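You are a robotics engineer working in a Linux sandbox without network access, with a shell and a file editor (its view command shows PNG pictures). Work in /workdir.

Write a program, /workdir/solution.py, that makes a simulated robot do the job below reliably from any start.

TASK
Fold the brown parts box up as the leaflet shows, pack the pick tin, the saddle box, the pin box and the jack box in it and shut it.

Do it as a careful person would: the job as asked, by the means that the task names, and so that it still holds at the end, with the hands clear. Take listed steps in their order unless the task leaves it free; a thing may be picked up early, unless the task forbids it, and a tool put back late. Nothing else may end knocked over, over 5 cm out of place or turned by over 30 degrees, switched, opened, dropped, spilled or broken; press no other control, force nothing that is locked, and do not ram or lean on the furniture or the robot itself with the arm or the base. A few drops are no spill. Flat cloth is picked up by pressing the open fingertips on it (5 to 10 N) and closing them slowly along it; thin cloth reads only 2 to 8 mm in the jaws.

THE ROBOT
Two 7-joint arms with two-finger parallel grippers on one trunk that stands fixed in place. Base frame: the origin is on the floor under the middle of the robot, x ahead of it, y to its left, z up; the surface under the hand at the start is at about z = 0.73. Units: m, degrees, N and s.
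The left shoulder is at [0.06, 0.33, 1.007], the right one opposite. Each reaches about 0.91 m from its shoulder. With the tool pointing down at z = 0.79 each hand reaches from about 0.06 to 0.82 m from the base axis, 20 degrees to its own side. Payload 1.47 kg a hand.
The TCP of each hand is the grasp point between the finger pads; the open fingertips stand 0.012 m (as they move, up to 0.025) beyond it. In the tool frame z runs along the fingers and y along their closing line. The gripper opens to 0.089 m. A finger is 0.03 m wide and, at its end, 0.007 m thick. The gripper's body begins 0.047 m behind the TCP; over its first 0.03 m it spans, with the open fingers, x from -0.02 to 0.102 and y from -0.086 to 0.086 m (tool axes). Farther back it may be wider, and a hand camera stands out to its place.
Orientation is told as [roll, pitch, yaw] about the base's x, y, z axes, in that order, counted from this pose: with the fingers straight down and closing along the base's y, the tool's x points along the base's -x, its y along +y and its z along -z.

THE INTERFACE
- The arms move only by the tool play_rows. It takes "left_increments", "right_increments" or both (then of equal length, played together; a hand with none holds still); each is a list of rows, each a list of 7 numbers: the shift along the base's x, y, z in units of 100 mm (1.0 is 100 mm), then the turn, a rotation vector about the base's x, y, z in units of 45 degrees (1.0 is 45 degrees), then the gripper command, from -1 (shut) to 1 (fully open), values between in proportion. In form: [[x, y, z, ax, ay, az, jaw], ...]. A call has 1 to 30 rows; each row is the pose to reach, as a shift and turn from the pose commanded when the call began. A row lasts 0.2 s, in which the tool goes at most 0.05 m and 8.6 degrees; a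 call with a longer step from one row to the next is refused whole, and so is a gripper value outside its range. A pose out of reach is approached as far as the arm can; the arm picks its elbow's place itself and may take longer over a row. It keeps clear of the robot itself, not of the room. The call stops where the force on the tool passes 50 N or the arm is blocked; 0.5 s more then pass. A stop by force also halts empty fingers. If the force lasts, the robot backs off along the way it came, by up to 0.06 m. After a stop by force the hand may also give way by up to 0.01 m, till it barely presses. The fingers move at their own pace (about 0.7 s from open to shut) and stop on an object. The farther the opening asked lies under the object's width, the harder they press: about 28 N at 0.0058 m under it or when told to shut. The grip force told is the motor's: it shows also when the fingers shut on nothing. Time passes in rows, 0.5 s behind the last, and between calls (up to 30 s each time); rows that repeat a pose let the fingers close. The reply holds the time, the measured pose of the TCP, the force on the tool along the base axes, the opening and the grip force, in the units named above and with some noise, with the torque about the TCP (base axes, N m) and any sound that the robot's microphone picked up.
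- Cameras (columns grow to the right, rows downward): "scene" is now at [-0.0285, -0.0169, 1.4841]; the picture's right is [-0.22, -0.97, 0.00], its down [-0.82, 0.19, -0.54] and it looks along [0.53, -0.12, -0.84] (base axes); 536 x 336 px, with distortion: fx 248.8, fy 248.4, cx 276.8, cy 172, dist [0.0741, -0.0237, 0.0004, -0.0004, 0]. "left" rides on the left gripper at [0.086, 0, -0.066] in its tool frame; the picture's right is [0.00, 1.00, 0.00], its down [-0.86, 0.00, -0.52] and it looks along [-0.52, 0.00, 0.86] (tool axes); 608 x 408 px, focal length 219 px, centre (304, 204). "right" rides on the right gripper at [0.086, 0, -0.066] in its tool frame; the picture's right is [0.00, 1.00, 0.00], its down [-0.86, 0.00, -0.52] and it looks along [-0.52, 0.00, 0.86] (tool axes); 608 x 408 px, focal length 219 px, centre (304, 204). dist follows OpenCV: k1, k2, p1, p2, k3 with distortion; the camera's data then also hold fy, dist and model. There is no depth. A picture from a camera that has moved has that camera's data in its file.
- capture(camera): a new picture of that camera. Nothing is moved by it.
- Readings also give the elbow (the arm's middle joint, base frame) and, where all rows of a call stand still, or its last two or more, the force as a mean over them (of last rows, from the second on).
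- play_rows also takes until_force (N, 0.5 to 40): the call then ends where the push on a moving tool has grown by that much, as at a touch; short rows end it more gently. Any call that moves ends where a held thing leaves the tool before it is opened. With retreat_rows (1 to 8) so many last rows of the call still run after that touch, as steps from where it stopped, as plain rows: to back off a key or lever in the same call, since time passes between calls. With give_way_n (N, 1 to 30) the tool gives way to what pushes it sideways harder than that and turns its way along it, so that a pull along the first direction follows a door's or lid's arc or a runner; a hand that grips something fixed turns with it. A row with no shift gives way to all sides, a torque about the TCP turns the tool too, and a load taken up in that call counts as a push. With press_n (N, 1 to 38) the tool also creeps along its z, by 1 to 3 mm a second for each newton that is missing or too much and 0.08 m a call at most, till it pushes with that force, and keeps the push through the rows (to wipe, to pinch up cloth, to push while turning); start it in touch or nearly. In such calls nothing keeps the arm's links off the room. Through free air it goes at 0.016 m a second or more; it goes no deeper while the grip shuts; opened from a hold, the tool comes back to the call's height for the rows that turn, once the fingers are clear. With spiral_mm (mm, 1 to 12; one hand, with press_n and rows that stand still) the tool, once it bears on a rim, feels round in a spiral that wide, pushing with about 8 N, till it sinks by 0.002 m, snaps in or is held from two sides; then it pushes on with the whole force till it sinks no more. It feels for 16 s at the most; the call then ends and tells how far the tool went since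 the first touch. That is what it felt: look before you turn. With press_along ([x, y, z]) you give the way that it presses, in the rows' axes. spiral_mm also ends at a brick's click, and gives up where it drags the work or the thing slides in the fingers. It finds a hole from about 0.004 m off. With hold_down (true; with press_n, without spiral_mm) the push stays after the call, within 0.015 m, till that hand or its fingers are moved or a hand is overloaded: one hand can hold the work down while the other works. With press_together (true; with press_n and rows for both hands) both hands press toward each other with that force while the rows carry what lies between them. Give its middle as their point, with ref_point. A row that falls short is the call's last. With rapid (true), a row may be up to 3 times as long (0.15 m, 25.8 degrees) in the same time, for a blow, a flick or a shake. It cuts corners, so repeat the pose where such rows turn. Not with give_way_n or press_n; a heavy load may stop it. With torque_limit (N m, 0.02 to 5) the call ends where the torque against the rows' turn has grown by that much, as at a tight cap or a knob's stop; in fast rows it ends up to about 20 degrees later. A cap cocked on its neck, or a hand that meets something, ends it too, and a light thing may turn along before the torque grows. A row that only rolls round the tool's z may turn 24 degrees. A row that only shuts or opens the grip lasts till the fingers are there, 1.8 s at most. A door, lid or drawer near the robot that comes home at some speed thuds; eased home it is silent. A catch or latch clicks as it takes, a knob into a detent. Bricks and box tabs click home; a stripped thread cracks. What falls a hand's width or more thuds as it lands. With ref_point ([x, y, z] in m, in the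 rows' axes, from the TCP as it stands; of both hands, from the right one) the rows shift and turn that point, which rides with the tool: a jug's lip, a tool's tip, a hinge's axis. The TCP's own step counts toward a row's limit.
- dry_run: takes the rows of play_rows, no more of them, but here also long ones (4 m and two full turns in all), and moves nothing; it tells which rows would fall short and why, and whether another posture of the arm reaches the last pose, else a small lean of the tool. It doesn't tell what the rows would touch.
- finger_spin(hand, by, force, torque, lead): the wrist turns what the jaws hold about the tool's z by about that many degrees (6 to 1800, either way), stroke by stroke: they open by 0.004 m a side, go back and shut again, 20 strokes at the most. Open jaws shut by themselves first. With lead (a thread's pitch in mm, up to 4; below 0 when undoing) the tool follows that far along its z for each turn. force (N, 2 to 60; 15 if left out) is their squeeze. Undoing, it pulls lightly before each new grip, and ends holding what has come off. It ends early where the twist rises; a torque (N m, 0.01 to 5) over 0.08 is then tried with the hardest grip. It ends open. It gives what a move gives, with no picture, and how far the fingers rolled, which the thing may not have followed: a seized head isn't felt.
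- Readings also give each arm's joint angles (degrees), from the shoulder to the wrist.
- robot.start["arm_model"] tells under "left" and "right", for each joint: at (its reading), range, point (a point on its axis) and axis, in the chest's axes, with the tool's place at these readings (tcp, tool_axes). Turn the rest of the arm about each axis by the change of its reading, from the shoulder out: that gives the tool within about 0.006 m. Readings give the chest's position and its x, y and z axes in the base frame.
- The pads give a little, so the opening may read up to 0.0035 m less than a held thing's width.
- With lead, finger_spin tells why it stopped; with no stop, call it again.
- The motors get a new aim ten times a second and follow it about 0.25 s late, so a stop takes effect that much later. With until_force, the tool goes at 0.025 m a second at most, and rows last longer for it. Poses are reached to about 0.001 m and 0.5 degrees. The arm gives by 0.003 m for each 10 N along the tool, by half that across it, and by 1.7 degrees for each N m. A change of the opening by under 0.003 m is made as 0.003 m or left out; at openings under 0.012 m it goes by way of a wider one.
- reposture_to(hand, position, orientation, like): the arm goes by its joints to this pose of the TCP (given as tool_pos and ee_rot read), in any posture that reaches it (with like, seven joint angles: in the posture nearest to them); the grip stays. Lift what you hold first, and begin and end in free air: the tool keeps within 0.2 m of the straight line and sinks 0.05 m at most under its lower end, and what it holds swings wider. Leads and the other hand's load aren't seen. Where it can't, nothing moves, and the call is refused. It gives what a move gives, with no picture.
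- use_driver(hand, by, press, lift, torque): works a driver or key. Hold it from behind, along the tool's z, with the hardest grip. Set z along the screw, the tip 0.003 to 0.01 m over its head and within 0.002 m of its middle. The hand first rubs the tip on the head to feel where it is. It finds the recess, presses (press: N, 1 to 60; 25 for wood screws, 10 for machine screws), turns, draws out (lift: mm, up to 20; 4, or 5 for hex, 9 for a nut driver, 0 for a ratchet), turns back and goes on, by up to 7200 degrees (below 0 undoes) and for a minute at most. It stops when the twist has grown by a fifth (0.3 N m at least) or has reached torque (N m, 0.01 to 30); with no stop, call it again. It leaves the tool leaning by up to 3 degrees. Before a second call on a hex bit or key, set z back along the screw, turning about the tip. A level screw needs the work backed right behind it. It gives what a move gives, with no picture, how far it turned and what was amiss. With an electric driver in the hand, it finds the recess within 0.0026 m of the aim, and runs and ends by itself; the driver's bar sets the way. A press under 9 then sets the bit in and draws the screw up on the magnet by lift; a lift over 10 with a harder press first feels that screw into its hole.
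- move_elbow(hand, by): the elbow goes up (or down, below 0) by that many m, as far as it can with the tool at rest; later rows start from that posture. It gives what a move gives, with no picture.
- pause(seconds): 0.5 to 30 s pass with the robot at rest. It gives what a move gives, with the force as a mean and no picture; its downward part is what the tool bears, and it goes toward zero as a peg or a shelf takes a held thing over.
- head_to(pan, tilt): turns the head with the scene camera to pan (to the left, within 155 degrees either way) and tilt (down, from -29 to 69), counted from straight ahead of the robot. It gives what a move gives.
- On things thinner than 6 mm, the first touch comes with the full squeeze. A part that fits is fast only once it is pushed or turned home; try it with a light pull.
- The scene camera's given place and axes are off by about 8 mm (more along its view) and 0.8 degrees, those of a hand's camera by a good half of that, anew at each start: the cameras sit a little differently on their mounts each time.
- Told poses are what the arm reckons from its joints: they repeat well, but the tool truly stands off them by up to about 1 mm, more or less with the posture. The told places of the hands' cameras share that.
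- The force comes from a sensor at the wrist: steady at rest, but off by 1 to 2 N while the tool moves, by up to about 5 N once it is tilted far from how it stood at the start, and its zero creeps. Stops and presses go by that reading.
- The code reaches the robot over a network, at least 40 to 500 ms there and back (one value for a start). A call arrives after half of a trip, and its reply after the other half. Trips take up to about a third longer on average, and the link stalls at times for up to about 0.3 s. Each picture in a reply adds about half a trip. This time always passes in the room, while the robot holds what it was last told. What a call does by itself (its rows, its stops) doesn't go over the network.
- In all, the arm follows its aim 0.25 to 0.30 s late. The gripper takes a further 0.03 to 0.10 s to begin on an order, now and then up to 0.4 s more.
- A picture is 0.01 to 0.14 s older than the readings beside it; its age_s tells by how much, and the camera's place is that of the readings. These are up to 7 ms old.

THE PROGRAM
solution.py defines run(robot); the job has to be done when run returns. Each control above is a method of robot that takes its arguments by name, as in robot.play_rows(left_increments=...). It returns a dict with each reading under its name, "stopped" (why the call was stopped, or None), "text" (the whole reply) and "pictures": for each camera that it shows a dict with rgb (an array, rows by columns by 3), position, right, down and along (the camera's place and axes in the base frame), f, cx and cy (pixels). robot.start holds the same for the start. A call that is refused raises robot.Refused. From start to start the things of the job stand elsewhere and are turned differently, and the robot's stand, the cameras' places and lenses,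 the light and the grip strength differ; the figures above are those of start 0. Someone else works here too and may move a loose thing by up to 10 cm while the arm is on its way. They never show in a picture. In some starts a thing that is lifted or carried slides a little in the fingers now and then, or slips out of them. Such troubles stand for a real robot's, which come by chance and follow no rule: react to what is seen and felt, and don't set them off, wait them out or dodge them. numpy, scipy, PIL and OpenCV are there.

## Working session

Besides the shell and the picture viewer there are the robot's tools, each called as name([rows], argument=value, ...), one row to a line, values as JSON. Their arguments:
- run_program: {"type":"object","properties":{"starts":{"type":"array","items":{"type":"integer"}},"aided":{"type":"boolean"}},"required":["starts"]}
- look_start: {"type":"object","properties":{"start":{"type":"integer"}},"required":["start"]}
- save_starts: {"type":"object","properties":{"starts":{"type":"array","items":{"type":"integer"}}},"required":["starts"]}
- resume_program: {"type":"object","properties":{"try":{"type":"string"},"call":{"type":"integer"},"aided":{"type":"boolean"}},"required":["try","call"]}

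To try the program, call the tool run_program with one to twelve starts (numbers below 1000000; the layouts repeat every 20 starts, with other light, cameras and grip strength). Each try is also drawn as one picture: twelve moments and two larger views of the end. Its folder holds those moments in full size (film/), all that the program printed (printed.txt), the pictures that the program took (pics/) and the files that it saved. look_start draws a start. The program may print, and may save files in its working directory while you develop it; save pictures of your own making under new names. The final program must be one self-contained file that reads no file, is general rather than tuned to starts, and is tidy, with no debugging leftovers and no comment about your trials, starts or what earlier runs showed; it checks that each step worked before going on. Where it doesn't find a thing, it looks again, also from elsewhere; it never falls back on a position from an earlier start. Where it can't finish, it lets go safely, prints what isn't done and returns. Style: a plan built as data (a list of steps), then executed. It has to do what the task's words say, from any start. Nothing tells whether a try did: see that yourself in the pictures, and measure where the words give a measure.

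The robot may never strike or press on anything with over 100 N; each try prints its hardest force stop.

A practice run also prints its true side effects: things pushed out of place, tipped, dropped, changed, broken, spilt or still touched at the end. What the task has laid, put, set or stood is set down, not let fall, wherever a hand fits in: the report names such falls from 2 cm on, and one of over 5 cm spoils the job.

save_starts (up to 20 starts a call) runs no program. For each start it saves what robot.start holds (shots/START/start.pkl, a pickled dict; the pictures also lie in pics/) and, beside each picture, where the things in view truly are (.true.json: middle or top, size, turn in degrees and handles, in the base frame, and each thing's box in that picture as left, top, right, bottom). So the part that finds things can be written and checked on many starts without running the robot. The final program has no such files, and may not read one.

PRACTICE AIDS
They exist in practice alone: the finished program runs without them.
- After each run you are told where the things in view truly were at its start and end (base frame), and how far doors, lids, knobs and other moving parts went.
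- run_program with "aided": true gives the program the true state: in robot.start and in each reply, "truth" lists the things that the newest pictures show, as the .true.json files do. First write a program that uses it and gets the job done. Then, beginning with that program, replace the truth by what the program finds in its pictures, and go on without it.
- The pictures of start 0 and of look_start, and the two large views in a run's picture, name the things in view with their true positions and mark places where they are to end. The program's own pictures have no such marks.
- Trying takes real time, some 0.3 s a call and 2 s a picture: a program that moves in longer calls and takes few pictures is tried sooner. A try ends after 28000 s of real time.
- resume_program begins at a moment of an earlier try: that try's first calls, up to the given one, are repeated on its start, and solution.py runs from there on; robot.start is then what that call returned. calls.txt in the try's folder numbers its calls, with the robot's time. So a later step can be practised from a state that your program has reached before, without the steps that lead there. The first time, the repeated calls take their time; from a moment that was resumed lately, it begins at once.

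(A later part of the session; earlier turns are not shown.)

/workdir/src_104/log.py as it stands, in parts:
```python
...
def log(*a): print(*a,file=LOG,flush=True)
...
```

```bash
cd /workdir && sed -n 360,700p src/job.py
```

```text
        """Raises a side wall and, by it, brings the blank to where both hands can work on it."""
        arms, box = self.arms, self.box
        up = [h for h in HANDS if box[SIDES[self.side_hinge(h)[0]]] > 30]
        hand, flipped = self.choose_side([OTHER[up[0]]] if up and self.stands_at("sides") else up[:1] or HANDS)
        side, hinge = self.side_hinge(hand, flipped)
        away = 90 + 90 * side
        self.hold(OTHER[hand], 0, 0, away + np.clip(wrap(-90 * SIGN[hand] - box.yaw - away), -25, 25))
        self.lift(hinge, 49.5, box[SIDES[side]], push=14)
        arms.move({hand: hinge.under(70, 22, 20)}, speed=0.04)
        self.pinch(hand, hinge.astride(70, 0))
        self.withdraw(OTHER[hand])
        arms.move({hand: hinge.astride(90, 0)}, carrying=True)
        if not self.stands_at("sides"):
            self.drag(hand, self.station("sides"))
            hinge = self.side_hinge(hand, flipped)[1]
        arms.move({hand: hinge.astride(52, 0)}, turn=30)
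        self.release(hand)

    def sides_up(self, count):
        return self.stands_at("sides") and sum(self.box[name] > 30 for name in SIDES.values()) >= count

    def crease_sides(self):
        """Both hands bend the side walls far inward, against each other, so that they spring back to upright."""
        arms, hinges = self.arms, {h: self.side_hinge(h)[1] for h in HANDS}

        def along(points):
            return {h: [hinge.centred(d, z, 15) for d, z in points] for h, hinge in hinges.items()}

        path = [(35, 18), (14, 21), (0, 23), (-12, 26), (-22, 28), (-29, 27), (-35.5, 20)]
        self.approach({h: way[0] for h, way in along([(62, 18)]).items()}, 80)
        arms.move(along(path), speed=0.05)
        arms.pause(7)
        arms.move(along(path[-2::-1]), speed=0.03)

    def fold_ears(self, end):
        """Sweeps the two ears at the back (1) or the front (-1) inward, well past square."""
        arms, box, hand = self.arms, self.box, LEFT if end > 0 else RIGHT
        self.hold(OTHER[hand], 0, 4 - 4 * end, -90 * end, lean=22)
        for side in (-1, 1):
            def behind(angle, radius, offset):
                cos, sin = unit(angle)
                return box.pose(side * (87 + offset - 0.95 * radius * sin), end * (76.6 + radius * cos), 16, tool(90 * end + 180, 15, 90 * end))

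            if box[EARS[side, end]] < 55:
                way = [behind(a, 44, 13) for a in (-20, 0, 30, 60, 85)] + [behind(a, 36, -13) for a in (100, 120, 146 + 8 * end)]
                arms.go({hand: behind(-48, 45, 13)}, 75)
                arms.move({hand: way}, speed=0.07)
                arms.pause(2)
                arms.move({hand: way[-2:-5:-1]}, speed=0.05)

    def ears_in(self, end):
        return all(self.box[EARS[side, end]] >= 55 for side in (-1, 1))

    def front_hinge(self):
        return Hinge(self.box, (0, -69.1), -90, RIGHT)

    def curl(self):
        """The angle between the front wall and the inner wall."""
        return self.box["wall top"] + self.box["inner wall"]

    def crease_wall_top(self):
        """Overbends this crease first: the wall top must come down on the ears, and later drop the tabs into their slots.

        The outer finger slides along the table to the crease; as the fingers shut, the inner one keeps the front wall flat.
        """
        arms, hinge = self.arms, self.front_hinge()
        self.hold(LEFT, 0, 18, 90)
        if on_inner_wall([self.box[name] for name in ROLL], 47)[1] < 15:
            path = (-2, 12, 10), (-6, 26, 14), (-14, 39, 19), (-25, 50, 25), (-31, 54, 28)
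            for _ in range(3):
                if self.pry(hinge, 103, path, [hinge.pose(92, 46, 34, 50), hinge.pose(114, 45, 34, 50)], 8):
                    break
        else:
            arms.go({RIGHT: hinge.pose(118, 30, 38, 30)}, 80)
        self.slip_under(hinge, 106)
        arms.move({RIGHT: [hinge.pose(d, 4.5, 38, gap) for d, gap in ((75, 40), (60, 40), (51, 34), (50, 20), (50, 8))]}, speed=0.03)
        self.pinch(RIGHT, hinge.centred(50.5, 4.5, 36), most=15)
        arms.move({RIGHT: [hinge.centred(49.5, 3.5, 15), hinge.centred(48.5, 3.5, -10)]}, turn=20, carrying=True)
        arms.pause(4)
        arms.move({RIGHT: hinge.centred(50, 4.5, 30)}, turn=20, carrying=True)
        self.release(RIGHT)

    def raise_front_wall(self):
        """Draws the front wall up by the inner wall, far enough for a fingertip to get under it."""
        arms, hinge, (front, top, inner) = self.arms, self.front_hinge(), (self.box[name] for name in ROLL)

        def astride(*angles):
            return hinge.centred(*on_inner_wall(angles, 24), 90 - sum(angles))

        self.hold(LEFT, 0, 18, 90)
        self.grab(RIGHT, astride(front, top, inner), 100)
        way = [astride(a, min(top, 100 - a - inner / 2), inner / 2) for a in np.linspace(front, 62, 6)[1:]]
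        arms.move({RIGHT: way}, speed=0.04, turn=25, rest=8, carrying=True)
        arms.move({RIGHT: way[-2:1:-1]}, speed=0.04, turn=25, carrying=True)
        self.release(RIGHT)

    def roll_inner_wall(self):
        """One finger stands the front wall up, the other curls the inner wall down and squeezes its tabs home."""
        arms, hinge = self.arms, self.front_hinge()
        self.hold(LEFT, 0, 18, 90)
        arms.go({RIGHT: hinge.pose(70, 30, 50, 80)}, 130)
        arms.move({RIGHT: [hinge.pose(*p) for p in ((60, 8, 50, 80), (40, 9, 50, 80), (30, 26, 50, 80))]}, speed=0.05)
        way = [hinge.pose(*p) for p in ((16, 33, 50, 80), (2, 36, 50, 80), (2, 34, 48, 58))]
        way += [hinge.spanning(*p) for p in (((-43, 53), (2, 22)), ((-41, 32), (1, 17)), ((-30, 16), (1, 10)),
                                             ((-23, 7), (1.5, 7)), ((-12, 7), (1.5, 7)), ((-4, 7), (-3, 7)))]
        arms.clicks = 0
        arms.move({RIGHT: way}, speed=0.03, turn=20)
        for lean in (7, 9, 11, 12):
            for rock in (lean, -6):
                middle = (arms.measured(RIGHT).tip - hinge.origin) @ hinge.out / MM
                arms.move({RIGHT: hinge.centred(middle, 7, rock)}, turn=15, rest=2)
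            if arms.clicks > 1:
                break
        arms.move({RIGHT: hinge.centred(middle, 7, 0)}, turn=15, rest=2)
        if self.attempt and arms.clicks < 2:
            self.press_with_palm(hinge, middle)
        self.release(RIGHT)

    def press_with_palm(self, hinge, middle):
        """For a wall that has sprung open before: the hand that holds it tilts along it till its palm bears on the wall top."""
        def tilted(z, tilt, gap):
            pose = hinge.centred(middle, z, 0, gap)
            return pose.swung(pose.tip, hinge.out, tilt).shifted(self.box.axes[:, 0] * 0.3 * tilt * MM)

        self.arms.move({RIGHT: [tilted(z, tilt, 14) for z, tilt in ((7, 0), (17, 24), (28, 48), (9, 48))]}, speed=0.025, turn=20)
        for gap in (0, 12, 0, 30):
            self.arms.move({RIGHT: tilted(9, 48, gap)}, rest=2)
        self.arms.move({RIGHT: [tilted(70, tilt, 40) for tilt in (48, 24, 0)]}, speed=0.05, turn=20)

    def press_tabs_home(self):
        """The fingers' ends lie across the wall top and press it level; a wall that has sprung open is rolled in again."""
        if self.box["front wall"] < 70:
            return self.roll_inner_wall()
        touch = self.box.pose(0, -65, 52, tool(90))
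        self.approach({RIGHT: touch.backed(14)})
        self.arms.press(RIGHT, touch, 28)

    def tabs_home(self):
        """Once pressed, the front wall stands; if the tabs have not been heard to click, they are pressed a second time."""
        return self.acted and self.box["front wall"] > 78 and (self.arms.clicks > 1 or self.attempt > 0)

    def fold_back_wall(self):
        """Rolls the tray over onto its back wall, so that the table creases it, and leaves the lid lying flat."""
        arms, box = self.arms, self.box
        grip, pivot, axis = box.pose(0, -65.6, 7, tool(180)), box.point(0, 69.1, 1.5), -box.axes[:, 0]

        def rolled(tray, hand, back, rise):
            pads = grip.backed(15).swung(pivot, axis, tray).tip + box.axes @ (0, -back, rise) * MM
            return Pose(pads, grip.swung(pivot, axis, hand).axes, 0).backed(-15)

        self.grab(LEFT, grip, 100, least=8, most=14)
        way = [rolled(*p) for p in ((15, 17, 8, 5), (30, 35, 20, 10), (45, 52, 34, 13), (62, 70, 50, 10), (76, 83, 64, 4),
                                    (86, 90, 70, -2), (96, 90, 70, -2))]
        for pose in way:
            arms.move({LEFT: pose}, speed=0.08, turn=20, carrying=True)
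        arms.pause(5)
        arms.move({LEFT: [rolled(*p) for p in ((85, 83, 70, 0), (68, 68, 70, 0), (50, 50, 70, 0))]}, speed=0.08, turn=20, carrying=True)
        self.box = Box(*box.point(0, -70)[:2], box.yaw, box.angles)
        self.drag(LEFT, self.station("flap"))
        self.release(LEFT)

    def square_up(self, hinge, angle):
        """Bends a wing or the flap to square and lets it spring back."""
        self.lift(hinge, 41, angle)
        way = [hinge.under(*p) for p in ((40, 22.5, 38), (60, 22.5, 28), (80, 22.5, 10), (92, 22.5, 0))]
        self.arms.move({hinge.hand: way[2:]}, speed=0.04)
        self.arms.move({hinge.hand: way[-2::-1] + [hinge.under(40, 57, 38)]}, speed=0.06)

    def fold_flap(self):
        """The flap gets only a light crease: its spring against the front wall is what keeps the lid shut."""
        self.hold_lid(RIGHT, -30, 195, 180)
        self.square_up(Hinge(self.box, (18, 246), 90, LEFT), self.box["lid flap"])

    def fold_wing(self, side):
        """Overbends a wing so that it springs back to square; farther each time that it has stayed short."""
        arms, hand, angle = self.arms, LEFT if side > 0 else RIGHT, self.box[WINGS[side]]
        hinge = Hinge(self.box, (82 * side, 196), 90 - 90 * side, hand)
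        self.hold_lid(OTHER[hand], -40 * side, 185, 90 + 90 * side)
        if angle < 40:
            self.square_up(hinge, angle)
            arms.move({hand: [hinge.centred(57, 22, 20), hinge.centred(47, 14, 20)]}, speed=0.06)
        else:
            arms.go({hand: hinge.centred(50, 16, 20)}, 80)
        bend = self.wing_bends[side] = min(175, self.wing_bends[side] + 1.3 * (93 - angle)) if angle > 60 and side in self.wing_bends else 164
        way = [hinge.centred(26, 13, 18), hinge.centred(12, 15, 15)]
        for radius, (cos, sin) in zip((17, 22, 25.4, 25.4), map(unit, np.linspace(110, bend, 4))):
            way.append(hinge.centred(radius * cos + 4 * sin + 4, radius * sin - 1.5 * cos + 2.5, 15))
        arms.move({hand: way}, speed=0.05)
        arms.pause(4)
        arms.move({hand: way[-2::-1]}, speed=0.025)

    def set_tray_down(self):
        """Turns the box back by a wing and raises the lid until the tray stands on its floor."""
        self.grab(LEFT, self.box.pose(82, 190, 16, tool(90, 15, 90)), 120)
        self.drag(LEFT, self.station("packing"))
        box, grip = self.box, self.arms.aim[LEFT]
        way = [grip.swung(box.point(0, 69.1, 1.5), box.axes[:, 0], part * box["tray"]) for part in (0.25, 0.5, 0.75, 1)]
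        self.arms.move({LEFT: way}, speed=0.08, turn=20, carrying=True)
        self.release(LEFT)

    def shut_lid(self):
        """The left hand swings the lid over and backs the box; the right one steadies it, then tucks the flap in."""
        arms, box = self.arms, self.box
        behind, crease = Hinge(box, (0, 0), 90, LEFT), np.array([69.1, 50.4])

        def pushing(angle, radius, clear=0):
            point = (69.1, 1.5) + 48.9 * unit(min(angle, 90)) + radius * unit(angle)
            return behind.centred(*(point + (1.5 + finger_reach(angle + 90, 45) + clear) * unit(angle - 90)), 45)

        def clamping(angle, depth):
            backstop = np.array([70.5, 45])
            start = crease + (1.5 - depth) * unit(angle - 90) - backstop
            along = start @ unit(angle)
            return behind.spanning(backstop + start + (np.sqrt(along ** 2 - start @ start + 76 ** 2) - along) * unit(angle), backstop)

        def tucking(angle, flap, clear=0):
            y, z = crease + 128 * unit(angle) + 32 * unit(angle + flap) + (1.5 + finger_reach(angle + flap + 90, -45) + clear) * unit(angle + flap - 90)
            return box.pose(0, y, max(z, 59), tool(180, 45, -90))

        def in_front(y, z, lean=52):
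            return box.pose(0, y, z, tool(180, lean, -90))

        def check_lid():
            if (arms.force(LEFT) - free)[2] > 12:
                raise Trouble("the lid is caught on a wall")

        start = min(box["back wall"] + box["lid"] - 2, 80)
        if box.distance(self.station("packing")) > 60 and box["back wall"] + box["lid"] < 115:
            return self.bring("packing")
        self.approach({RIGHT: in_front(-60, 68), LEFT: pushing(start, 135, 45)}, 190)
        free = arms.force(LEFT)
        arms.move({RIGHT: [in_front(-60, 58), in_front(-60, 51)]}, speed=0.03, rest=2)
        arms.move({LEFT: pushing(start, 100, 8)}, speed=0.1)
        arms.move({LEFT: [pushing(a, np.interp(a, (41, 90, 138), (100, 80, 68))) for a in np.linspace(start + 6, 138, 9)]}, speed=0.08)
        check_lid()
        arms.move({LEFT: clamping(138, 0)}, speed=0.04)
        arms.move({RIGHT: [in_front(-61, 62), in_front(-100, 75), in_front(-100, 150, 45), tucking(138, 40, 10)]}, speed=0.1)
        for stages in (((138, 50), (139, 65), (140, 80), (142, 95), (145, 112)), ((150, 114), (155, 115)), ((159, 115), (164, 113))):
            arms.move({LEFT: [clamping(a, 1) for a, _ in stages], RIGHT: [tucking(*s) for s in stages]}, speed=0.04)
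            check_lid()
        arms.move({RIGHT: in_front(-100, 70, 45)}, speed=0.04)
        for angle in (170, 175, 180):
            arms.move({LEFT: clamping(angle, 1.5)}, speed=0.02)
            check_lid()
        arms.pause(6)
        pose = arms.aim[LEFT]
        arms.move({LEFT: [pose.shifted(box.axes @ by * MM) for by in ((0, 6, 5), (0, 12, 35))]}, speed=0.015)
        self.box = box.bent(SHUT)

    def is_shut(self):
        return self.box["back wall"] + self.box["lid"] > 172 and self.box["lid flap"] > 65

    # ------------------------------------------------------------ running the plan

    def let_go(self):
        """Sets down what is carried, frees both hands and draws them back."""
        arms = self.arms
        arms.settle(*HANDS)
        if self.carried and arms.opening(RIGHT) > self.carried[1] - 5:
            arms.lower(RIGHT, TABLE + 0.004)
        self.carried = None
        for hand in sorted(HANDS, key=lambda h: h == self.holder):
            pose = arms.aim[hand]
            if pose.tip[2] < TABLE + 0.19:
                if arms.opening(hand) > 1.2:
                    pose = pose.opened(max(40, arms.opening(hand) + 16 * (arms.opening(hand) > pose.gap / MM + 1.2)))
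                arms.move({hand: [pose, pose.backed(50)]}, speed=0.06)
        arms.settle(*HANDS)

    def carry_out(self, step):
        """Repeats a step until its test holds on a fresh look; tells whether it came to that."""
        troubled = self.acted = False
        for attempt in range(step.tries + 1):
            try:
                if troubled:
                    self.let_go()
                if attempt and self.mat:
                    self.look(step.bends)
                troubled = False
                if step.done(self, *step.args):
                    return True
                if attempt < step.tries:
                    self.attempt = attempt
                    step.act(self, *step.args)
                    self.acted = True
            except (Trouble, self.robot.Refused) as trouble:
                print(f"{step.name}: {trouble}")
                troubled = True
        return False


Step = namedtuple("Step", "name act done args bends tries", defaults=((), (), 5))

PLAN = [
    Step("find the blank", Job.survey, lambda job: job.mat is not None),
    *(Step(f"set the {name} aside", Job.set_aside, Job.is_aside, (name,), tries=8) for name in PARTS),
    Step("raise the first side", Job.raise_side, lambda job: job.sides_up(1), bends=tuple(SIDES.values()), tries=8),
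    Step("raise the second side", Job.raise_side, lambda job: job.sides_up(2), bends=tuple(SIDES.values()), tries=8),
    Step("crease the sides", Job.crease_sides, lambda job: min(job.box[name] for name in SIDES.values()) > 78,
         bends=(*SIDES.values(), *EARS.values())),
    Step("turn the front to the right hand", Job.bring, Job.stands_at, ("walls",)),
    Step("fold the back ears in", Job.fold_ears, Job.ears_in, (1,), (EARS[-1, 1], EARS[1, 1])),
    Step("fold the front ears in", Job.fold_ears, Job.ears_in, (-1,), (EARS[-1, -1], EARS[1, -1])),
    Step("crease the wall top", Job.crease_wall_top, lambda job: job.curl() > 45, bends=ROLL),
    Step("raise the front wall", Job.raise_front_wall, lambda job: job.box["front wall"] > 17, bends=ROLL),
    Step("roll the inner wall into its slots", Job.roll_inner_wall, lambda job: job.box["front wall"] > 78, bends=ROLL),
    Step("press the tabs home", Job.press_tabs_home, Job.tabs_home, bends=ROLL),
    Step("fold the back wall up", Job.fold_back_wall, lambda job: job.box["back wall"] > 25, bends=("back wall", "tray")),
    Step("bring the flap to the left hand", Job.bring, Job.stands_at, ("flap",), ("tray",)),
    Step("fold the lid's flap", Job.fold_flap, lambda job: job.box["lid flap"] > 30, bends=("lid flap", "tray")),
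    Step("turn the wings to the hands", Job.bring, Job.stands_at, ("wings",), ("tray",)),
    *(Step(f"fold the {name}", Job.fold_wing, lambda job, side: job.box[WINGS[side]] > 88.5, (side,), (name, "tray")) for side, name in WINGS.items()),
    Step("set the tray down", Job.set_tray_down, lambda job: not job.box.tipped, bends=("tray",)),
    Step("bring the tray to the parts", Job.bring, Job.stands_at, ("packing",)),
    Step("make sure of the tabs", Job.press_tabs_home, Job.tabs_home, bends=ROLL),
    *(Step(f"pack the {name}", Job.pack, Job.is_packed, (name,), tries=8) for name in PARTS),
    Step("shut the lid", Job.shut_lid, Job.is_shut, bends=("back wall", "lid")),
]


def run(robot):
    job = Job(robot)
    for index, step in enumerate(PLAN):
        if not job.carry_out(step):
            try:
                job.let_go()
                job.withdraw(*HANDS)
            except (Trouble, robot.Refused) as trouble:
                print(f"drawing back: {trouble}")
            print("Not done: " + "; ".join(s.name for s in PLAN[index:]))
            return
    print("The box is folded, packed and shut.")
```

```bash
cd /workdir && cat src/log.py && cat lg.sh && cat exp.py && ls runs | tail -15
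```

```text
# ================================================================ development only
import pickle, time
np.set_printoptions(precision=1, suppress=True, linewidth=200)
SH={'left side':'LS','right side':'RS','left front ear':'LFE','right front ear':'RFE','left back ear':'LBE','right back ear':'RBE','front wall':'FW','wall top':'WT','inner wall':'IW','back wall':'BW','lid':'LID','left lid wing':'LW','right lid wing':'RW','lid flap':'FL','tray':'TR'}
LOG=open('log.txt','w'); REC=[]; KNOWN={}; ST={'n':0,'t':0,'step':'','job':None}
def log(*a): print(*a,file=LOG,flush=True)
class Logged:
    def __init__(s,robot): s.r=robot; s.start=robot.start; s.Refused=robot.Refused
    def __getattr__(s,n):
        def call(**k):
            r=getattr(s.r,n)(**k); ST['n']+=1
            if n=='dry_run': return r
            ST['t']=r.get('time_s',ST['t']); ST['reply']=r
            T=things(r); ch={k:T[k]['now'] for k in SH if k in T and abs(T[k]['now']-KNOWN.get(k,0))>1.5}; KNOWN.update({k:T[k]['now'] for k in SH if k in T})
            if n not in ('capture','dry_run'):
                import inspect
                where='/'.join(f'{f.function}' for f in inspect.stack()[1:7][::-1] if f.function not in ('play','move','carry_out','run','_co','carry'))
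                log(f"#{ST['n']} {r.get('time_s')} {where} {[a for a in k if 'incr' not in a] or ''} {r.get('stopped') or ''} "+' '.join(f"\n     {h[0]} q={np.round(r[h+'_joint angles']).astype(int).tolist()} p={np.round(np.array(r[h+'_tool_pos'])*1e3,1).tolist()} f={r[h+'_ft_force']} o={r[h+'_opening']*1e3:.1f}" for h in HANDS if h+'_increments' in k or k.get('hand')==h or n=='pause' or 'press_n' in k or 'limit' in str(r.get('stopped')))+' '+str({a:v for a,v in r.items() if not any(w in a for w in ('left_','right_','time_s','chest','head','text','pictures','truth','stopped','joints allow'))} or ''))
            if 'heard' in r.get('text',''): log('     HEARD',re.findall(r'heard:.*',r['text']),n)
            if ch: log('     T '+' '.join(f'{SH[k]}={v:.0f}' for k,v in ch.items()),[round(c*1e3) for c in T['brown parts box']['centre']]+[T['brown parts box']['yaw'],T['brown parts box']['tilt']] if 'brown parts box' in T else '')
            return r
        return call
def things(r):
    t=r.get('truth') or []
    return {x['name'].replace('brown parts box ',''):x for x in (t['things'] if isinstance(t,dict) else t) if x['name'].startswith('brown parts') or x['name'] in PARTS}
_view=Eyes.view
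def view(self,camera):
    v=_view(self,camera); v.truth=things(ST['reply']); v.call=ST['n']; return v
Eyes.view=view
def true_box(views,old):
    T={}
    for v in views: T.update(v.truth)
    if 'brown parts box' not in T: return None
    b=T['brown parts box']; ang=dict(old.angles) if old else {}; ang.update(KNOWN)
    ang.update({k:T[k]['now'] for k in SH if k in T}); ang['tray']=b['tilt']
    flat={'left side':(-86.5,0),'right side':(86.5,0),'back wall':(0,69.1),'front wall':(0,-69.1)}
    lid={'back wall':(0,69.1),'lid':(0,118),'left lid wing':(-82,182),'right lid wing':(82,182),'lid flap':(0,246)}
    P=lid if b['tilt']>10 else {**flat,**lid} if abs(ang.get('back wall',0))+abs(ang.get('lid',0))<3 else flat
    pts=[(v,T[k]['pivot'][:2]) for k,v in P.items() if k in T]+([((0,0),b['centre'][:2])] if b['tilt']<=10 else [])
    if not pts: pts=[((0,69.1-69.1*unit(b['tilt'])[0]),b['centre'][:2])]
    a=np.array([p[0] for p in pts])*MM; c=np.array([p[1] for p in pts]); am,cm=a.mean(0),c.mean(0); H=(a-am).T@(c-cm); yaw=b['yaw']
    if len(pts)>2: yaw+=np.clip(wrap(np.degrees(np.arctan2(H[0,1]-H[1,0],H[0,0]+H[1,1]))-yaw),-.5,.5)
    return Box(*(cm-rot('z',yaw)[:2,:2]@am),yaw,ang)
def true_part(views,name):
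    for v in views:
        if name in v.truth:
            t=v.truth[name]
            if t['tilt']>10: log('TILTED',t)
            return Part(*t['centre'][:2],t['yaw'],PARTS[name])
def record(kind,views,**more):
    REC.append(dict(kind=kind,step=ST['step'],calls=[(v.call,v.camera) for v in views],truth=[v.truth for v in views],**more)); pickle.dump(REC,open('rec.pkl','wb'))
def plain(b): return b and (b.origin[0],b.origin[1],b.yaw,dict(b.angles))
SEEN={}
def state(b):
    now={SH[k]:round(v) for k,v in b.angles.items() if k in SH and abs(v-SEEN.get(SH[k],0))>2.5}; SEEN.update(now)
    return f"({b.origin[0]*1e3:.0f},{b.origin[1]*1e3:.0f},{b.yaw:.0f}) "+' '.join(f'{k}={v}' for k,v in now.items())
_fb,_fp,_cal,_mv,_fit,_search=Eyes.find_box,Eyes.find_part,Eyes.calibrate,Eyes.moved,Eyes.fit,Eyes.search
def fit(self,*a,**k):
    r=_fit(self,*a,**k); ST['share']=r[0]; return r
def search(*a):
    ST['searched']=True; return _search(*a)
def versus(b,t):
    if t is None: return ''
    e=(b.origin-t.origin)[:2]*1e3
    return f" | err {e[0]:.1f},{e[1]:.1f},{wrap(b.yaw-t.yaw):.1f} "+' '.join(f'{SH[k]}={t[k]:.0f}{b[k]-t[k]:+.0f}' for k in SH if abs(b[k]-t[k])>(4.5 if 'ear' not in k and k not in ROLL[1:] else 22))
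def find_box(self,views,old,bent=()):
    ST['searched']=False; b=_fb(self,views,old,bent); t=true_box(views,None); record('box',views,old=plain(old),true=plain(t),bent=bent,got=plain(b))
    log('LOOK',ST['step'],'|',b and state(b)+f" s{ST['share']:.2f}"+' SEARCH'*ST['searched']+versus(b,t)); return b
def find_part(self,views,name,mat=None):
    p=_fp(self,views,name,mat); t=true_part(views,name); record('part',views,name=name,got=p and (*p.origin[:2],p.yaw))
    e=p and t and np.r_[(p.origin-t.origin)[:2]*1e3,wrap(p.yaw-t.yaw,180)]
    if p is None or len(views)==1 or t and (np.linalg.norm(e[:2])>8 or abs(e[2])>10): log('PART',name,len(views),p and np.r_[p.origin[:2]*1e3,p.yaw],'err',e,'true',t and t.origin[:2]*1e3)
    return p
def calibrate(self,views,box):
    t=true_box(views,None); record('cal',views,true=plain(t),old=plain(box)); b=_cal(self,views,box); log('CAL',f"s{ST['share']:.2f}",versus(b,t)); return b
def moved(before,now,box):
    m=_mv(before,now,box); record('moved',[before,now],moved=m,box=plain(box))
    if m: log('MOVED',now.camera)
    return m
Eyes.find_box,Eyes.find_part,Eyes.calibrate,Eyes.moved,Eyes.fit,Eyes.search=find_box,find_part,calibrate,staticmethod(moved),fit,staticmethod(search)
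_co=Job.carry_out
def carry(self,step):
    ST['step']=step.name; ST['job']=self; log(f"== {step.name} (after call {ST['n']})")
    pickle.dump(dict(box=plain(self.box),mat=self.mat and self.mat.__dict__,clicks=self.arms.clicks,bends=self.wing_bends,call=ST['n'],eyes={k:v for k,v in self.eyes.__dict__.items() if k!='robot'}),open(f'step{PLAN.index(step):02d}.pkl','wb'))
    ok=_co(self,step)
    if step is PLAN[0] and ok: log(f'mat {self.mat.near:.3f} {self.mat.far:.3f}')
    return ok
Job.carry_out=carry
_run=run
def run(robot):
    robot=Logged(robot)
    if RESUME:
        d=pickle.load(open(f'/workdir/runs/{RESUME[0]}/step{RESUME[1]:02d}.pkl','rb')); job=Job(robot); ST['n']=d['call']
        job.box=Box(*d['box']); job.mat=Mat.__new__(Mat); job.mat.__dict__.update(d['mat']); job.arms.clicks=d.get('clicks',0); job.wing_bends=d['bends']; job.eyes.__dict__.update(d['eyes']); job.look()
        for step in PLAN[RESUME[1]:STOP]:
            if not job.carry_out(step): print('FAILED',step.name); break
    else:
        if STOP: del PLAN[STOP:]
        _run(robot)
    print('sim',round(ST['t']),'calls',ST['n'])
#!/bin/bash
# lg.sh RUN[_startN] [from-pattern] [lines]: compact log
case $1 in *_*) f=/workdir/runs/$1/log.txt;; *) f=$(ls -d /workdir/runs/$(printf %03d $((10#$1)))_* | head -1)/log.txt;; esac
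sed -n "/^== ${2:-}/,\$p" $f | grep -vE "look/|withdraw|straighten" | awk '/^#/{h=$0; sub(/^#[0-9]+ [0-9.]+ /,"",h); n=$1; next} /^     [lr] q=/{ if(h!="") {match($0,/f=\[[^]]*\] o=[0-9.-]*/); printf "%s %s %s %s\n", n, substr(h,1,70), $1, substr($0,RSTART,RLENGTH)}; h=""; next} {print}' | cut -c1-170 | head -${3:-80}
def run(robot):
    robot=Logged(robot); a=Arms(robot); out=np.r_[unit(150),0]
    p=a.aim[LEFT]; print(p.tip,p.gap)
    for k in range(1,13):
        a.move({LEFT:p.shifted(-out*k*1.5*MM)},rest=1)
        print(k*1.5,'L',np.array(a.last['left_tool_pos'])*1e3,a.force(LEFT),round(a.opening(LEFT),1),'R',np.array(a.last['right_tool_pos'])*1e3,a.force(RIGHT),a.last['right_wrist_torque'],a.last['stopped'])
100_start109
101_start109
102_start109
103_start109
104_start110
104_start111
104_start112
104_start113
104_start114
104_start115
104_start116
104_start117
104_start118
104_start119
105_start110
```

```bash
cd /workdir && ./lg.sh 104_start117 "raise the first" 40 | cut -c1-260
```

```text
== raise the first side (after call 83)
#88 raise_side/hold/approach/go    r f=[0.0, 0.0, 0.5] o=0.0
#90 raise_side/hold/press    r f=[-1.9, -2.7, 9.1] o=0.0
#91 raise_side/hold/press    r f=[-3.2, -3.5, 16.5] o=0.0
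#92 raise_side/hold/press    r f=[-2.1, -3.5, 19.8] o=0.0
#93 raise_side/hold/press    r f=[-0.4, -0.5, 22.0] o=0.0
#94 raise_side/hold/press    r f=[-1.0, -1.0, 23.2] o=0.0
#95 raise_side/lift/pry/go    l f=[-0.3, -0.3, 0.3] o=50.3
#96 raise_side/lift/pry    l f=[-2.8, 0.3, 4.8] o=50.7
#97 raise_side/lift/pry    l f=[-1.7, 1.3, 5.3] o=50.7
#98 raise_side/lift/pry ['press_n', 'press_along']   l f=[-3.2, 10.2, 9.1] o=51.7
     T LS=54 [493, 287, 731, -89.0, 0]
#99 raise_side/lift/pry    l f=[-0.3, 0.4, 0.9] o=39.4
     T LS=25 [493, 287, 731, -89.0, 0]
#100 raise_side/lift/slip_under    l f=[-0.2, 0.5, 0.8] o=29.9
#101 raise_side/lift/slip_under    l f=[-0.4, 0.4, 0.9] o=29.9
#102 raise_side/lift    l f=[0.2, 4.0, 0.7] o=24.5
     T LS=57 [493, 288, 731, -89.0, 0]
#103 raise_side    l f=[-0.1, 3.4, 1.3] o=24.5
     T LS=66 [493, 288, 731, -89.0, 0]
#104 raise_side/pinch    l f=[-0.8, 0.1, 3.2] o=3.1
     T LS=69 [493, 288, 731, -89.0, 0]
#107 raise_side    l f=[-0.6, 0.1, 5.3] o=2.7
     T LS=89 [493, 289, 731, -89.0, 0]
#108 raise_side/drag    l f=[0.5, 1.5, 5.6] o=2.7
#109 raise_side    l f=[-1.1, -0.4, 6.4] o=2.7
     T LS=51 [423, 17, 731, -90.0, 0]
#110 raise_side/release    l f=[-0.1, 0.2, 0.8] o=40.1
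LOOK raise the first side | (423,17,-91) LS=50 s0.98 | err -0.3,-0.3,-0.2 
== raise the second side (after call 114)
#117 raise_side/hold/approach/go    l f=[0.0, -0.3, 0.7] o=0.0
#119 raise_side/hold/press    l f=[-5.6, 3.4, 18.1] o=0.0
#120 raise_side/hold/press    l f=[-3.9, 2.0, 22.4] o=0.0
#121 raise_side/hold/press    l f=[-1.6, -0.5, 24.4] o=0.0
#122 raise_side/lift/pry/go    r f=[-0.1, -0.1, 0.2] o=49.6
#123 raise_side/lift/pry    r f=[-1.3, -0.2, 3.9] o=49.6
#124 raise_side/lift/pry    r f=[-0.3, -0.3, -0.1] o=49.6
#125 raise_side/lift/pry ['press_n', 'press_along']   l f=[-7.4, 2.0, 40.0] o=0.0
#126 raise_side/lift/pry  stopped in row 4 (left hand): the force on the to l f=[-0.9, 0.0, 3.1] o=0.0
#127 let_go    r f=[-0.2, 0.1, 0.4] o=66.0
```

```bash
cd /workdir && cat > t26.py <<'E'
import re,glob,sys
import numpy as np
for d in sorted(glob.glob('runs/104_*')):
    L=open(d+'/log.txt').read()
    calls=re.split(r'\n(?=#\d+ )',L)
    for i,c in enumerate(calls):
        if re.match(r'#\d+ \S+ \S*pry/go',c) and not re.match(r'#\d+ \S+ \S*pry/go',calls[i+1]):
            out=[]
            for k in range(0,4):
                m=re.findall(r'\n     ([lr]) q=.* p=(\[.*?\]) f=(\[.*?\])',calls[i+k])
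                if k==0: h=m[0][0]
                m=[x for x in m if x[0]==h]
                if m: out.append((eval(m[0][1])[2],eval(m[0][2])[2]))
            print(d[-3:],c.split()[2][:14],h,out,'STOP' if 'stopped' in calls[i+3] else '')
E
python3 t26.py
```

```text
110 raise_side/lif l [(776.4, -0.1), (756.9, 9.1), (757.0, 7.6), (757.8, 0.1)] STOP
110 raise_side/lif l [(776.8, -0.5), (757.1, 6.3), (757.4, 3.2), (772.4, 0.0)] STOP
110 raise_side/lif l [(776.1, 0.0), (757.3, 6.7), (757.3, 3.7), (758.0, -0.5)] STOP
110 raise_side/lif l [(775.8, -0.1), (757.1, 7.5), (757.1, 6.1), (780.7, -0.2)] STOP
110 raise_side/lif l [(776.6, -0.1), (756.8, 4.7), (757.0, 2.7), (798.9, 0.3)] 
110 raise_side/lif r [(775.8, -0.1), (756.9, 6.1), (756.7, 2.3), (802.9, 6.6)] 
110 crease_wall_to r [(776.3, -0.2), (756.5, 4.4), (756.9, 2.1), (816.0, -0.8)] 
110 crease_wall_to r [(776.4, 0.0), (756.9, 4.5), (757.0, 2.6), (816.2, -0.5)] 
110 square_up/lift l [(776.1, 0.2), (756.7, 5.3), (757.1, 3.0), (796.9, 6.5)] 
110 square_up/lift r [(776.2, -0.2), (756.9, 4.3), (756.9, 2.5), (794.7, 6.5)] 
110 square_up/lift l [(775.7, -0.1), (756.5, 7.2), (757.1, 6.2), (795.5, 6.6)] 
111 raise_side/lif l [(776.1, -0.4), (756.9, 5.0), (757.3, 3.1), (804.5, 7.5)] 
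111 raise_side/lif r [(776.9, 0.1), (756.8, 7.9), (757.2, 4.9), (802.8, 8.5)] 
111 crease_wall_to r [(775.6, 0.0), (757.0, 7.1), (756.9, 5.0), (816.4, 0.0)] 
111 crease_wall_to r [(775.8, 0.5), (756.7, 7.1), (757.0, 6.0), (815.6, 0.6)] 
111 square_up/lift l [(776.4, -0.9), (756.6, 5.0), (757.1, 3.4), (796.4, 7.2)] 
111 square_up/lift r [(775.8, 0.0), (757.2, 7.5), (757.2, 3.4), (794.4, 6.8)] 
111 square_up/lift l [(776.8, -1.4), (756.9, 4.3), (757.3, 2.4), (796.0, 4.7)] 
112 raise_side/lif r [(776.4, 0.1), (757.3, 4.0), (757.2, 2.2), (804.7, 9.2)] 
112 raise_side/lif l [(775.9, 0.6), (756.8, 6.6), (757.0, 5.1), (802.5, 8.5)] 
112 crease_wall_to r [(775.6, 0.3), (756.8, 7.6), (756.9, 5.4), (816.0, -0.1)] 
112 crease_wall_to r [(775.6, 0.2), (755.9, 6.9), (757.0, 7.1), (815.5, -0.3)] 
112 square_up/lift l [(776.3, 0.6), (756.6, 6.2), (757.0, 4.2), (796.6, 7.6)] 
112 square_up/lift r [(776.2, 0.2), (756.7, 8.0), (757.0, 4.3), (793.1, 7.2)] 
112 square_up/lift l [(776.8, 1.0), (756.9, 5.6), (756.8, 3.4), (796.3, 7.9)] 
113 raise_side/lif l [(776.8, 0.0), (756.4, 4.1), (756.6, 2.6), (805.1, 8.4)] 
113 raise_side/lif r [(776.4, 0.1), (756.5, 6.3), (756.6, 5.2), (802.1, 9.0)] 
113 crease_wall_to r [(775.9, 0.3), (756.4, 6.5), (756.5, 5.5), (815.6, 0.2)] 
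113 crease_wall_to r [(776.2, 0.5), (756.6, 5.1), (756.8, 3.3), (815.9, 0.5)] 
113 square_up/lift l [(776.4, -0.2), (756.3, 6.1), (756.8, 5.9), (795.6, 6.0)] 
113 square_up/lift r [(776.1, 0.0), (756.7, 6.0), (756.7, 3.8), (793.8, 7.0)] 
113 square_up/lift l [(776.5, -0.1), (756.7, 5.0), (757.0, 2.6), (795.8, 4.8)] 
114 raise_side/lif r [(775.6, -0.2), (756.9, 3.7), (756.8, 2.9), (806.2, 8.8)] 
114 raise_side/lif l [(776.6, 0.1), (756.8, 7.2), (757.0, 4.7), (802.2, 8.2)] 
114 crease_wall_to r [(776.2, -0.1), (756.6, 4.7), (757.0, 3.7), (816.4, 0.0)] 
114 crease_wall_to r [(775.7, -0.1), (756.6, 6.1), (756.9, 5.3), (815.3, -0.2)] 
114 square_up/lift l [(775.7, -0.3), (756.5, 6.4), (756.9, 6.0), (795.6, 6.6)] 
114 square_up/lift r [(777.1, -0.4), (756.8, 5.1), (757.0, 3.1), (794.5, 5.5)] 
114 square_up/lift l [(776.3, -0.3), (757.0, 4.3), (757.1, 2.2), (796.2, 5.6)] 
115 raise_side/lif l [(775.9, -0.3), (756.6, 7.0), (757.1, 3.8), (804.5, 8.0)] 
115 raise_side/lif r [(776.0, 0.1), (757.2, 6.1), (757.0, 4.0), (803.3, 8.4)] 
115 crease_wall_to r [(776.0, 0.2), (756.7, 7.5), (757.1, 7.0), (816.3, 2.6)] 
115 square_up/lift l [(776.1, 0.2), (756.4, 5.6), (757.1, 6.3), (796.1, 7.5)] 
115 square_up/lift r [(776.3, 0.4), (757.2, 7.5), (757.4, 4.2), (794.7, 7.7)] 
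115 square_up/lift l [(776.7, 0.4), (757.1, 5.8), (757.1, 3.6), (795.8, 5.9)] 
116 raise_side/lif r [(776.1, 0.1), (756.9, 4.2), (756.9, 2.4), (804.2, 8.5)] 
116 raise_side/lif l [(776.4, 0.0), (756.9, 6.2), (757.1, 2.9), (803.2, 7.0)] 
116 crease_wall_to r [(775.7, 0.3), (757.0, 7.0), (757.2, 4.2), (816.8, 2.4)] 
116 square_up/lift l [(776.0, -0.2), (756.3, 6.4), (756.7, 6.3), (796.2, 7.1)] 
116 square_up/lift r [(775.8, 0.3), (757.1, 7.1), (757.4, 4.4), (793.7, 6.2)] 
116 square_up/lift l [(776.6, -0.1), (756.8, 6.2), (757.3, 3.2), (796.1, 5.1)] 
117 raise_side/lif l [(776.4, 0.3), (756.3, 4.8), (756.7, 5.3), (804.6, 9.1)] 
117 raise_side/lif r [(778.0, 0.2), (757.1, 3.9), (757.7, -0.1), (781.8, -39.2)] 
117 raise_side/lif r [(776.9, 0.3), (757.1, 5.0), (757.5, 3.6), (803.0, 9.3)] 
117 crease_wall_to r [(776.4, 0.0), (756.7, 7.3), (757.0, 5.3), (815.9, 0.3)] 
117 crease_wall_to r [(775.6, 0.0), (756.1, 7.9), (756.7, 7.8), (815.4, 0.5)] 
117 square_up/lift l [(776.7, 1.1), (756.8, 5.6), (757.0, 4.2), (796.9, 8.8)] 
117 square_up/lift r [(775.9, -0.1), (756.9, 6.6), (757.4, 4.9), (792.6, 8.1)] 
117 square_up/lift l [(776.8, 1.9), (756.6, 7.9), (757.0, 5.2), (795.6, 7.5)] 
118 raise_side/lif r [(776.8, 0.3), (756.6, 3.8), (756.8, 2.6), (804.6, 9.8)] 
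118 raise_side/lif l [(775.9, -0.1), (756.6, 7.0), (756.9, 4.5), (802.1, 7.4)] 
118 crease_wall_to r [(776.1, 0.1), (756.6, 7.4), (756.7, 5.1), (816.5, 2.4)] 
118 square_up/lift l [(777.2, 0.3), (756.5, 5.0), (756.8, 4.0), (797.3, 7.4)] 
118 square_up/lift r [(777.2, -0.2), (756.9, 5.3), (756.7, 3.1), (794.3, 6.3)] 
118 square_up/lift l [(777.1, 0.8), (756.8, 5.0), (757.0, 4.0), (796.6, 6.1)] 
119 raise_side/lif l [(776.2, 0.3), (756.5, 6.0), (757.3, 4.4), (803.2, 7.2)] 
119 raise_side/lif r [(776.2, -0.2), (756.7, 6.5), (757.1, 3.9), (802.2, 7.4)] 
119 crease_wall_to r [(776.5, -0.5), (756.8, 6.4), (757.3, 2.6), (816.8, -0.3)] 
119 crease_wall_to r [(776.6, -0.4), (756.8, 5.5), (757.2, 3.2), (816.8, -0.9)] 
119 square_up/lift l [(776.6, -0.4), (757.0, 4.2), (757.3, 3.1), (796.6, 5.1)] 
119 square_up/lift r [(776.8, -0.1), (757.3, 4.6), (757.1, 2.7), (795.0, 6.0)] 
119 square_up/lift l [(776.4, -0.2), (756.7, 6.7), (757.0, 6.1), (796.0, 4.8)] 
```

```bash
cd /workdir && sed -n '/^== raise the first side/,/^== raise the second/p' runs/104_start110/log.txt | grep -vE "^LOOK" | grep -A3 -E "pry|hold/press" | cut -c1-330 | head -90
```

```text
#91 160.3 raise_side/hold/press   
     r q=[35, 47, 2, 85, 21, 50, 77] p=[533.9, 95.0, 760.0] f=[-1.8, -2.2, 10.1] o=0.0 
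#92 161.3 raise_side/hold/press   
     r q=[35, 47, 2, 85, 22, 49, 77] p=[534.3, 95.4, 759.8] f=[-4.4, -4.3, 19.8] o=0.0 
#93 162.3 raise_side/hold/press   
     r q=[35, 46, 2, 86, 22, 49, 77] p=[534.1, 95.2, 759.8] f=[-2.0, -1.6, 20.7] o=0.0 
#94 163.3 raise_side/hold/press   
     r q=[35, 46, 2, 86, 22, 48, 76] p=[534.0, 95.2, 759.7] f=[-1.8, -2.0, 23.0] o=0.0 
#95 164.4 raise_side/hold/press   
     r q=[35, 46, 3, 86, 22, 48, 76] p=[534.0, 95.1, 759.7] f=[-1.1, -1.3, 24.9] o=0.0 
#96 168.0 raise_side/lift/pry/go   
     l q=[5, 6, 19, 152, -5, 13, 88] p=[423.3, 162.3, 776.4] f=[0.0, -0.1, -0.1] o=50.3 
#97 169.4 raise_side/lift/pry   
     l q=[2, 10, 20, 151, -13, 10, 94] p=[423.2, 162.0, 756.9] f=[-2.3, 0.7, 9.1] o=51.1 
#98 170.2 raise_side/lift/pry   
     l q=[2, 11, 20, 150, -13, 11, 94] p=[424.2, 161.4, 757.0] f=[-4.1, 1.4, 7.6] o=51.5 
#99 173.2 raise_side/lift/pry ['press_n', 'press_along'] stopped in row 13 (right hand): the force on the tool passed its limit at 50 N (the readings are from after the stop); the commanded pose is now the measured one 
     l q=[2, 11, 19, 150, -13, 9, 94] p=[430.2, 157.9, 757.8] f=[0.2, 0.3, 0.1] o=58.1 
     r q=[35, 46, 2, 86, 22, 48, 76] p=[534.6, 94.7, 760.3] f=[0.2, -1.1, 0.8] o=0.0 {'stops so far': '1, the hardest at 50 N'}
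#100 175.2 let_go   
--
#113 189.9 raise_side/hold/press   
     r q=[35, 47, 2, 84, 21, 50, 78] p=[538.5, 94.6, 760.3] f=[-3.0, -3.5, 11.2] o=0.0 {'stops so far': '1, the hardest at 50 N'}
#114 190.9 raise_side/hold/press   
     r q=[35, 47, 3, 84, 22, 49, 77] p=[538.4, 94.6, 760.1] f=[-4.8, -4.6, 19.5] o=0.0 {'stops so far': '1, the hardest at 50 N'}
#115 192.0 raise_side/hold/press   
     r q=[34, 47, 3, 85, 22, 48, 77] p=[538.1, 94.4, 760.1] f=[-0.8, -1.2, 19.6] o=0.0 {'stops so far': '1, the hardest at 50 N'}
#116 193.0 raise_side/hold/press   
     r q=[34, 47, 3, 85, 22, 48, 77] p=[538.1, 94.4, 760.1] f=[-2.1, -1.5, 23.8] o=0.0 {'stops so far': '1, the hardest at 50 N'}
#117 195.8 raise_side/lift/pry/go   
     l q=[7, 7, 16, 150, -3, 14, 86] p=[427.2, 160.0, 776.8] f=[0.1, -0.5, -0.5] o=49.5 {'stops so far': '1, the hardest at 50 N'}
#118 197.2 raise_side/lift/pry   
     l q=[9, 11, 14, 150, -7, 10, 89] p=[428.0, 161.1, 757.1] f=[-0.8, 1.4, 6.3] o=49.9 {'stops so far': '1, the hardest at 50 N'}
#119 198.1 raise_side/lift/pry   
     l q=[9, 11, 14, 150, -7, 11, 89] p=[428.7, 160.4, 757.4] f=[-1.6, 1.0, 3.2] o=49.9 {'stops so far': '1, the hardest at 50 N'}
#120 202.1 raise_side/lift/pry ['press_n', 'press_along'] stopped in row 18 (right hand): the force on the tool passed its limit at 50 N (the readings are from after the stop); the commanded pose is now the measured one 
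     l q=[6, 9, 16, 155, -6, -2, 88] p=[439.0, 154.2, 772.4] f=[-0.1, 0.3, 0.0] o=49.5 
     r q=[34, 47, 2, 86, 22, 48, 77] p=[542.6, 91.2, 760.5] f=[-1.9, -2.3, 5.8] o=0.0 {'stops so far': '2, the hardest at 50 N'}
#121 203.9 let_go   
--
#134 218.3 raise_side/hold/press   
     r q=[34, 49, 2, 82, 21, 51, 77] p=[548.0, 90.8, 760.4] f=[-2.2, -2.1, 9.7] o=0.0 {'stops so far': '2, the hardest at 50 N'}
#135 219.3 raise_side/hold/press   
     r q=[34, 48, 2, 82, 21, 51, 77] p=[547.9, 90.8, 760.2] f=[-4.6, -4.2, 19.7] o=0.0 {'stops so far': '2, the hardest at 50 N'}
#136 220.4 raise_side/hold/press   
     r q=[34, 48, 2, 83, 21, 50, 77] p=[547.7, 90.6, 760.2] f=[-2.4, -1.5, 20.2] o=0.0 {'stops so far': '2, the hardest at 50 N'}
#137 221.4 raise_side/hold/press   
     r q=[34, 48, 2, 83, 21, 49, 76] p=[547.6, 90.6, 760.1] f=[-1.1, -1.8, 23.1] o=0.0 {'stops so far': '2, the hardest at 50 N'}
#138 222.4 raise_side/hold/press   
     r q=[34, 48, 2, 83, 21, 49, 76] p=[547.6, 90.5, 760.1] f=[-1.1, -0.7, 24.1] o=0.0 {'stops so far': '2, the hardest at 50 N'}
#139 225.3 raise_side/lift/pry/go   
     l q=[7, 8, 17, 148, -6, 15, 89] p=[436.8, 156.2, 776.1] f=[-0.3, -0.1, 0.0] o=49.5 {'stops so far': '2, the hardest at 50 N'}
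#140 226.7 raise_side/lift/pry   
     l q=[8, 12, 14, 148, -10, 12, 92] p=[437.2, 156.5, 757.3] f=[-1.5, 0.9, 6.7] o=49.9 {'stops so far': '2, the hardest at 50 N'}
#141 227.5 raise_side/lift/pry   
     l q=[8, 12, 14, 148, -10, 12, 92] p=[437.7, 156.0, 757.3] f=[-1.5, 1.3, 3.7] o=49.9 {'stops so far': '2, the hardest at 50 N'}
#142 230.6 raise_side/lift/pry ['press_n', 'press_along'] stopped in row 13 (right hand): the force on the tool passed its limit at 50 N (the readings are from after the stop); the commanded pose is now the measured one 
     l q=[8, 13, 14, 148, -10, 9, 91] p=[444.8, 151.6, 758.0] f=[0.1, -0.2, -0.5] o=60.1 
     r q=[34, 48, 2, 84, 21, 49, 76] p=[549.0, 89.1, 760.6] f=[-0.4, -1.3, 1.6] o=0.0 {'stops so far': '3, the hardest at 50 N'}
#143 232.6 let_go   
--
#156 246.6 raise_side/hold/press   
     r q=[34, 49, 2, 80, 21, 52, 77] p=[554.3, 89.1, 760.1] f=[-1.4, -2.1, 9.6] o=0.0 {'stops so far': '3, the hardest at 50 N'}
#157 247.6 raise_side/hold/press   
     r q=[34, 49, 2, 80, 21, 52, 77] p=[554.4, 89.1, 759.9] f=[-6.1, -4.8, 19.9] o=0.0 {'stops so far': '3, the hardest at 50 N'}
#158 248.7 raise_side/hold/press   
     r q=[34, 49, 2, 82, 21, 50, 77] p=[554.1, 89.0, 759.9] f=[-2.3, -1.3, 20.2] o=0.0 {'stops so far': '3, the hardest at 50 N'}
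#159 249.7 raise_side/hold/press   
     r q=[34, 49, 2, 82, 21, 50, 77] p=[554.1, 89.0, 759.8] f=[-1.9, -1.7, 22.8] o=0.0 {'stops so far': '3, the hardest at 50 N'}
#160 250.7 raise_side/hold/press   
     r q=[34, 48, 2, 82, 21, 50, 76] p=[554.0, 89.0, 759.8] f=[-0.9, -1.5, 23.6] o=0.0 {'stops so far': '3, the hardest at 50 N'}
#161 255.1 raise_side/lift/pry/go   
     l q=[13, 9, 11, 148, -2, 15, -95] p=[441.9, 155.8, 775.8] f=[0.0, -0.4, -0.1] o=49.9 {'stops so far': '3, the hardest at 50 N'}
#162 256.6 raise_side/lift/pry   
     l q=[14, 12, 9, 147, -5, 12, -93] p=[442.7, 155.9, 757.1] f=[-1.3, 1.6, 7.5] o=50.3 {'stops so far': '3, the hardest at 50 N'}
#163 257.4 raise_side/lift/pry   
     l q=[14, 13, 10, 147, -4, 12, -93] p=[443.6, 155.4, 757.1] f=[-3.1, 1.3, 6.1] o=50.7 {'stops so far': '3, the hardest at 50 N'}
#164 262.0 raise_side/lift/pry ['press_n', 'press_along'] stopped in row 21 (right hand): the force on the tool passed its limit at 50 N (the readings are from after the stop); the commanded pose is now the measured one 
     l q=[3, 10, 20, 155, -3, -7, -96] p=[454.6, 148.4, 780.7] f=[0.2, -0.1, -0.2] o=49.9 
     r q=[33, 48, 2, 82, 21, 50, 76] p=[558.6, 85.7, 760.4] f=[-1.2, -0.7, 2.4] o=0.0 {'stops so far': '4, the hardest at 50 N'}
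     T LS=4 [555, 90, 731, -30.0, 0]
--
#179 282.6 raise_side/hold/press   
     r q=[33, 50, 2, 78, 21, 53, 76] p=[562.6, 85.0, 760.0] f=[-2.6, -2.4, 9.9] o=0.0 {'stops so far': '4, the hardest at 50 N'}
#180 283.7 raise_side/hold/press   
     r q=[33, 50, 2, 79, 21, 52, 76] p=[562.6, 85.1, 759.8] f=[-4.1, -3.7, 17.8] o=0.0 {'stops so far': '4, the hardest at 50 N'}
#181 284.7 raise_side/hold/press   
     r q=[33, 50, 2, 80, 21, 52, 76] p=[562.5, 85.0, 759.8] f=[-3.0, -3.0, 20.3] o=0.0 {'stops so far': '4, the hardest at 50 N'}
#182 285.7 raise_side/hold/press   
     r q=[33, 50, 2, 80, 21, 51, 76] p=[562.4, 85.0, 759.8] f=[-2.5, -2.1, 23.6] o=0.0 {'stops so far': '4, the hardest at 50 N'}
```

```bash
cd /workdir && for d in $(ls -d runs/0[6-9]*_* runs/10*_*); do [ -f $d/log.txt ] && n=$(grep -c "passed its limit" $d/log.txt) && [ "$n" -gt 0 ] && echo "$d $n $(grep "passed its limit" $d/log.txt | awk '{print $3}' | sort | uniq -c | tr '\n' ' ' | tr -s ' ')"; done; ls -d runs/*_start{10,30,50} 2>/dev/null | tr '\n' ' '; for d in runs/090_*; do echo $d; cat $d/printed.txt | cut -c1-150; done
```

```text
runs/060_start1 5  1 fold_ears 3 fold_ears/go 1 fold_front_wall 
runs/067_start1 4  4 fold_front_wall 
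runs/072_start1 2  1 bring/grab/approach/go 1 let_go 
runs/074_start4 2  2 raise_side/lift/pry 
runs/074_start9 1  1 raise_side/lift/pry 
runs/077_start10 6  6 raise_side/lift/pry 
runs/077_start2 1  1 raise_side/lift/pry 
runs/078_start10 4  4 raise_side/lift/pry 
runs/080_start0 1  1 raise_side/lift/pry 
runs/083_start27 1  1 raise_side/lift/pry 
runs/083_start32 1  1 set_aside/pick_up 
runs/084_start10 4  2 experiment/pry 2 stopped 
runs/086_start22 3  3 raise_side/lift/pry 
runs/086_start28 3  2 fold_wing/hold_lid/hold 1 raise_side/lift/pry 
runs/086_start29 1  1 raise_side/lift/pry 
runs/086_start30 1  1 raise_side/lift/pry 
runs/086_start34 2  2 raise_side/lift/pry 
runs/086_start38 1  1 raise_side/lift/pry 
runs/087_start48 1  1 raise_side/hold 
runs/104_start110 4  4 raise_side/lift/pry 
runs/104_start117 1  1 raise_side/lift/pry 
runs/077_start10 runs/078_start10 runs/084_start10 runs/085_start10 runs/086_start30 runs/087_start50 runs/090_start100
set the pin box aside: stopped in row 5 (right hand): the force on the tool changed by as much as was asked; the commanded pose now lies on the row's 
The box is folded, packed and shut.
runs/090_start101
The box is folded, packed and shut.
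runs/090_start102
The box is folded, packed and shut.
runs/090_start103
The box is folded, packed and shut.
runs/090_start104
raise the first side: stopped in row 12 (right hand): the force on the tool passed its limit at 50 N (the readings are from after the stop); the comma
shut the lid: left hand out of reach, approached as far as the arm can
shut the lid: left hand out of reach, approached as far as the arm can
drawing back: left hand out of reach, approached as far as the arm can
Not done: shut the lid
runs/090_start105
The box is folded, packed and shut.
runs/090_start106
The box is folded, packed and shut.
runs/090_start107
The box is folded, packed and shut.
runs/090_start108
pack the pick tin: stopped in row 7 (right hand): the held thing left the tool; the commanded pose is now the measured one
The box is folded, packed and shut.
runs/090_start109
Not done: roll the inner wall into its slots; press the tabs home; fold the back wall up; bring the flap to the left hand; fold the lid's flap; turn t
```

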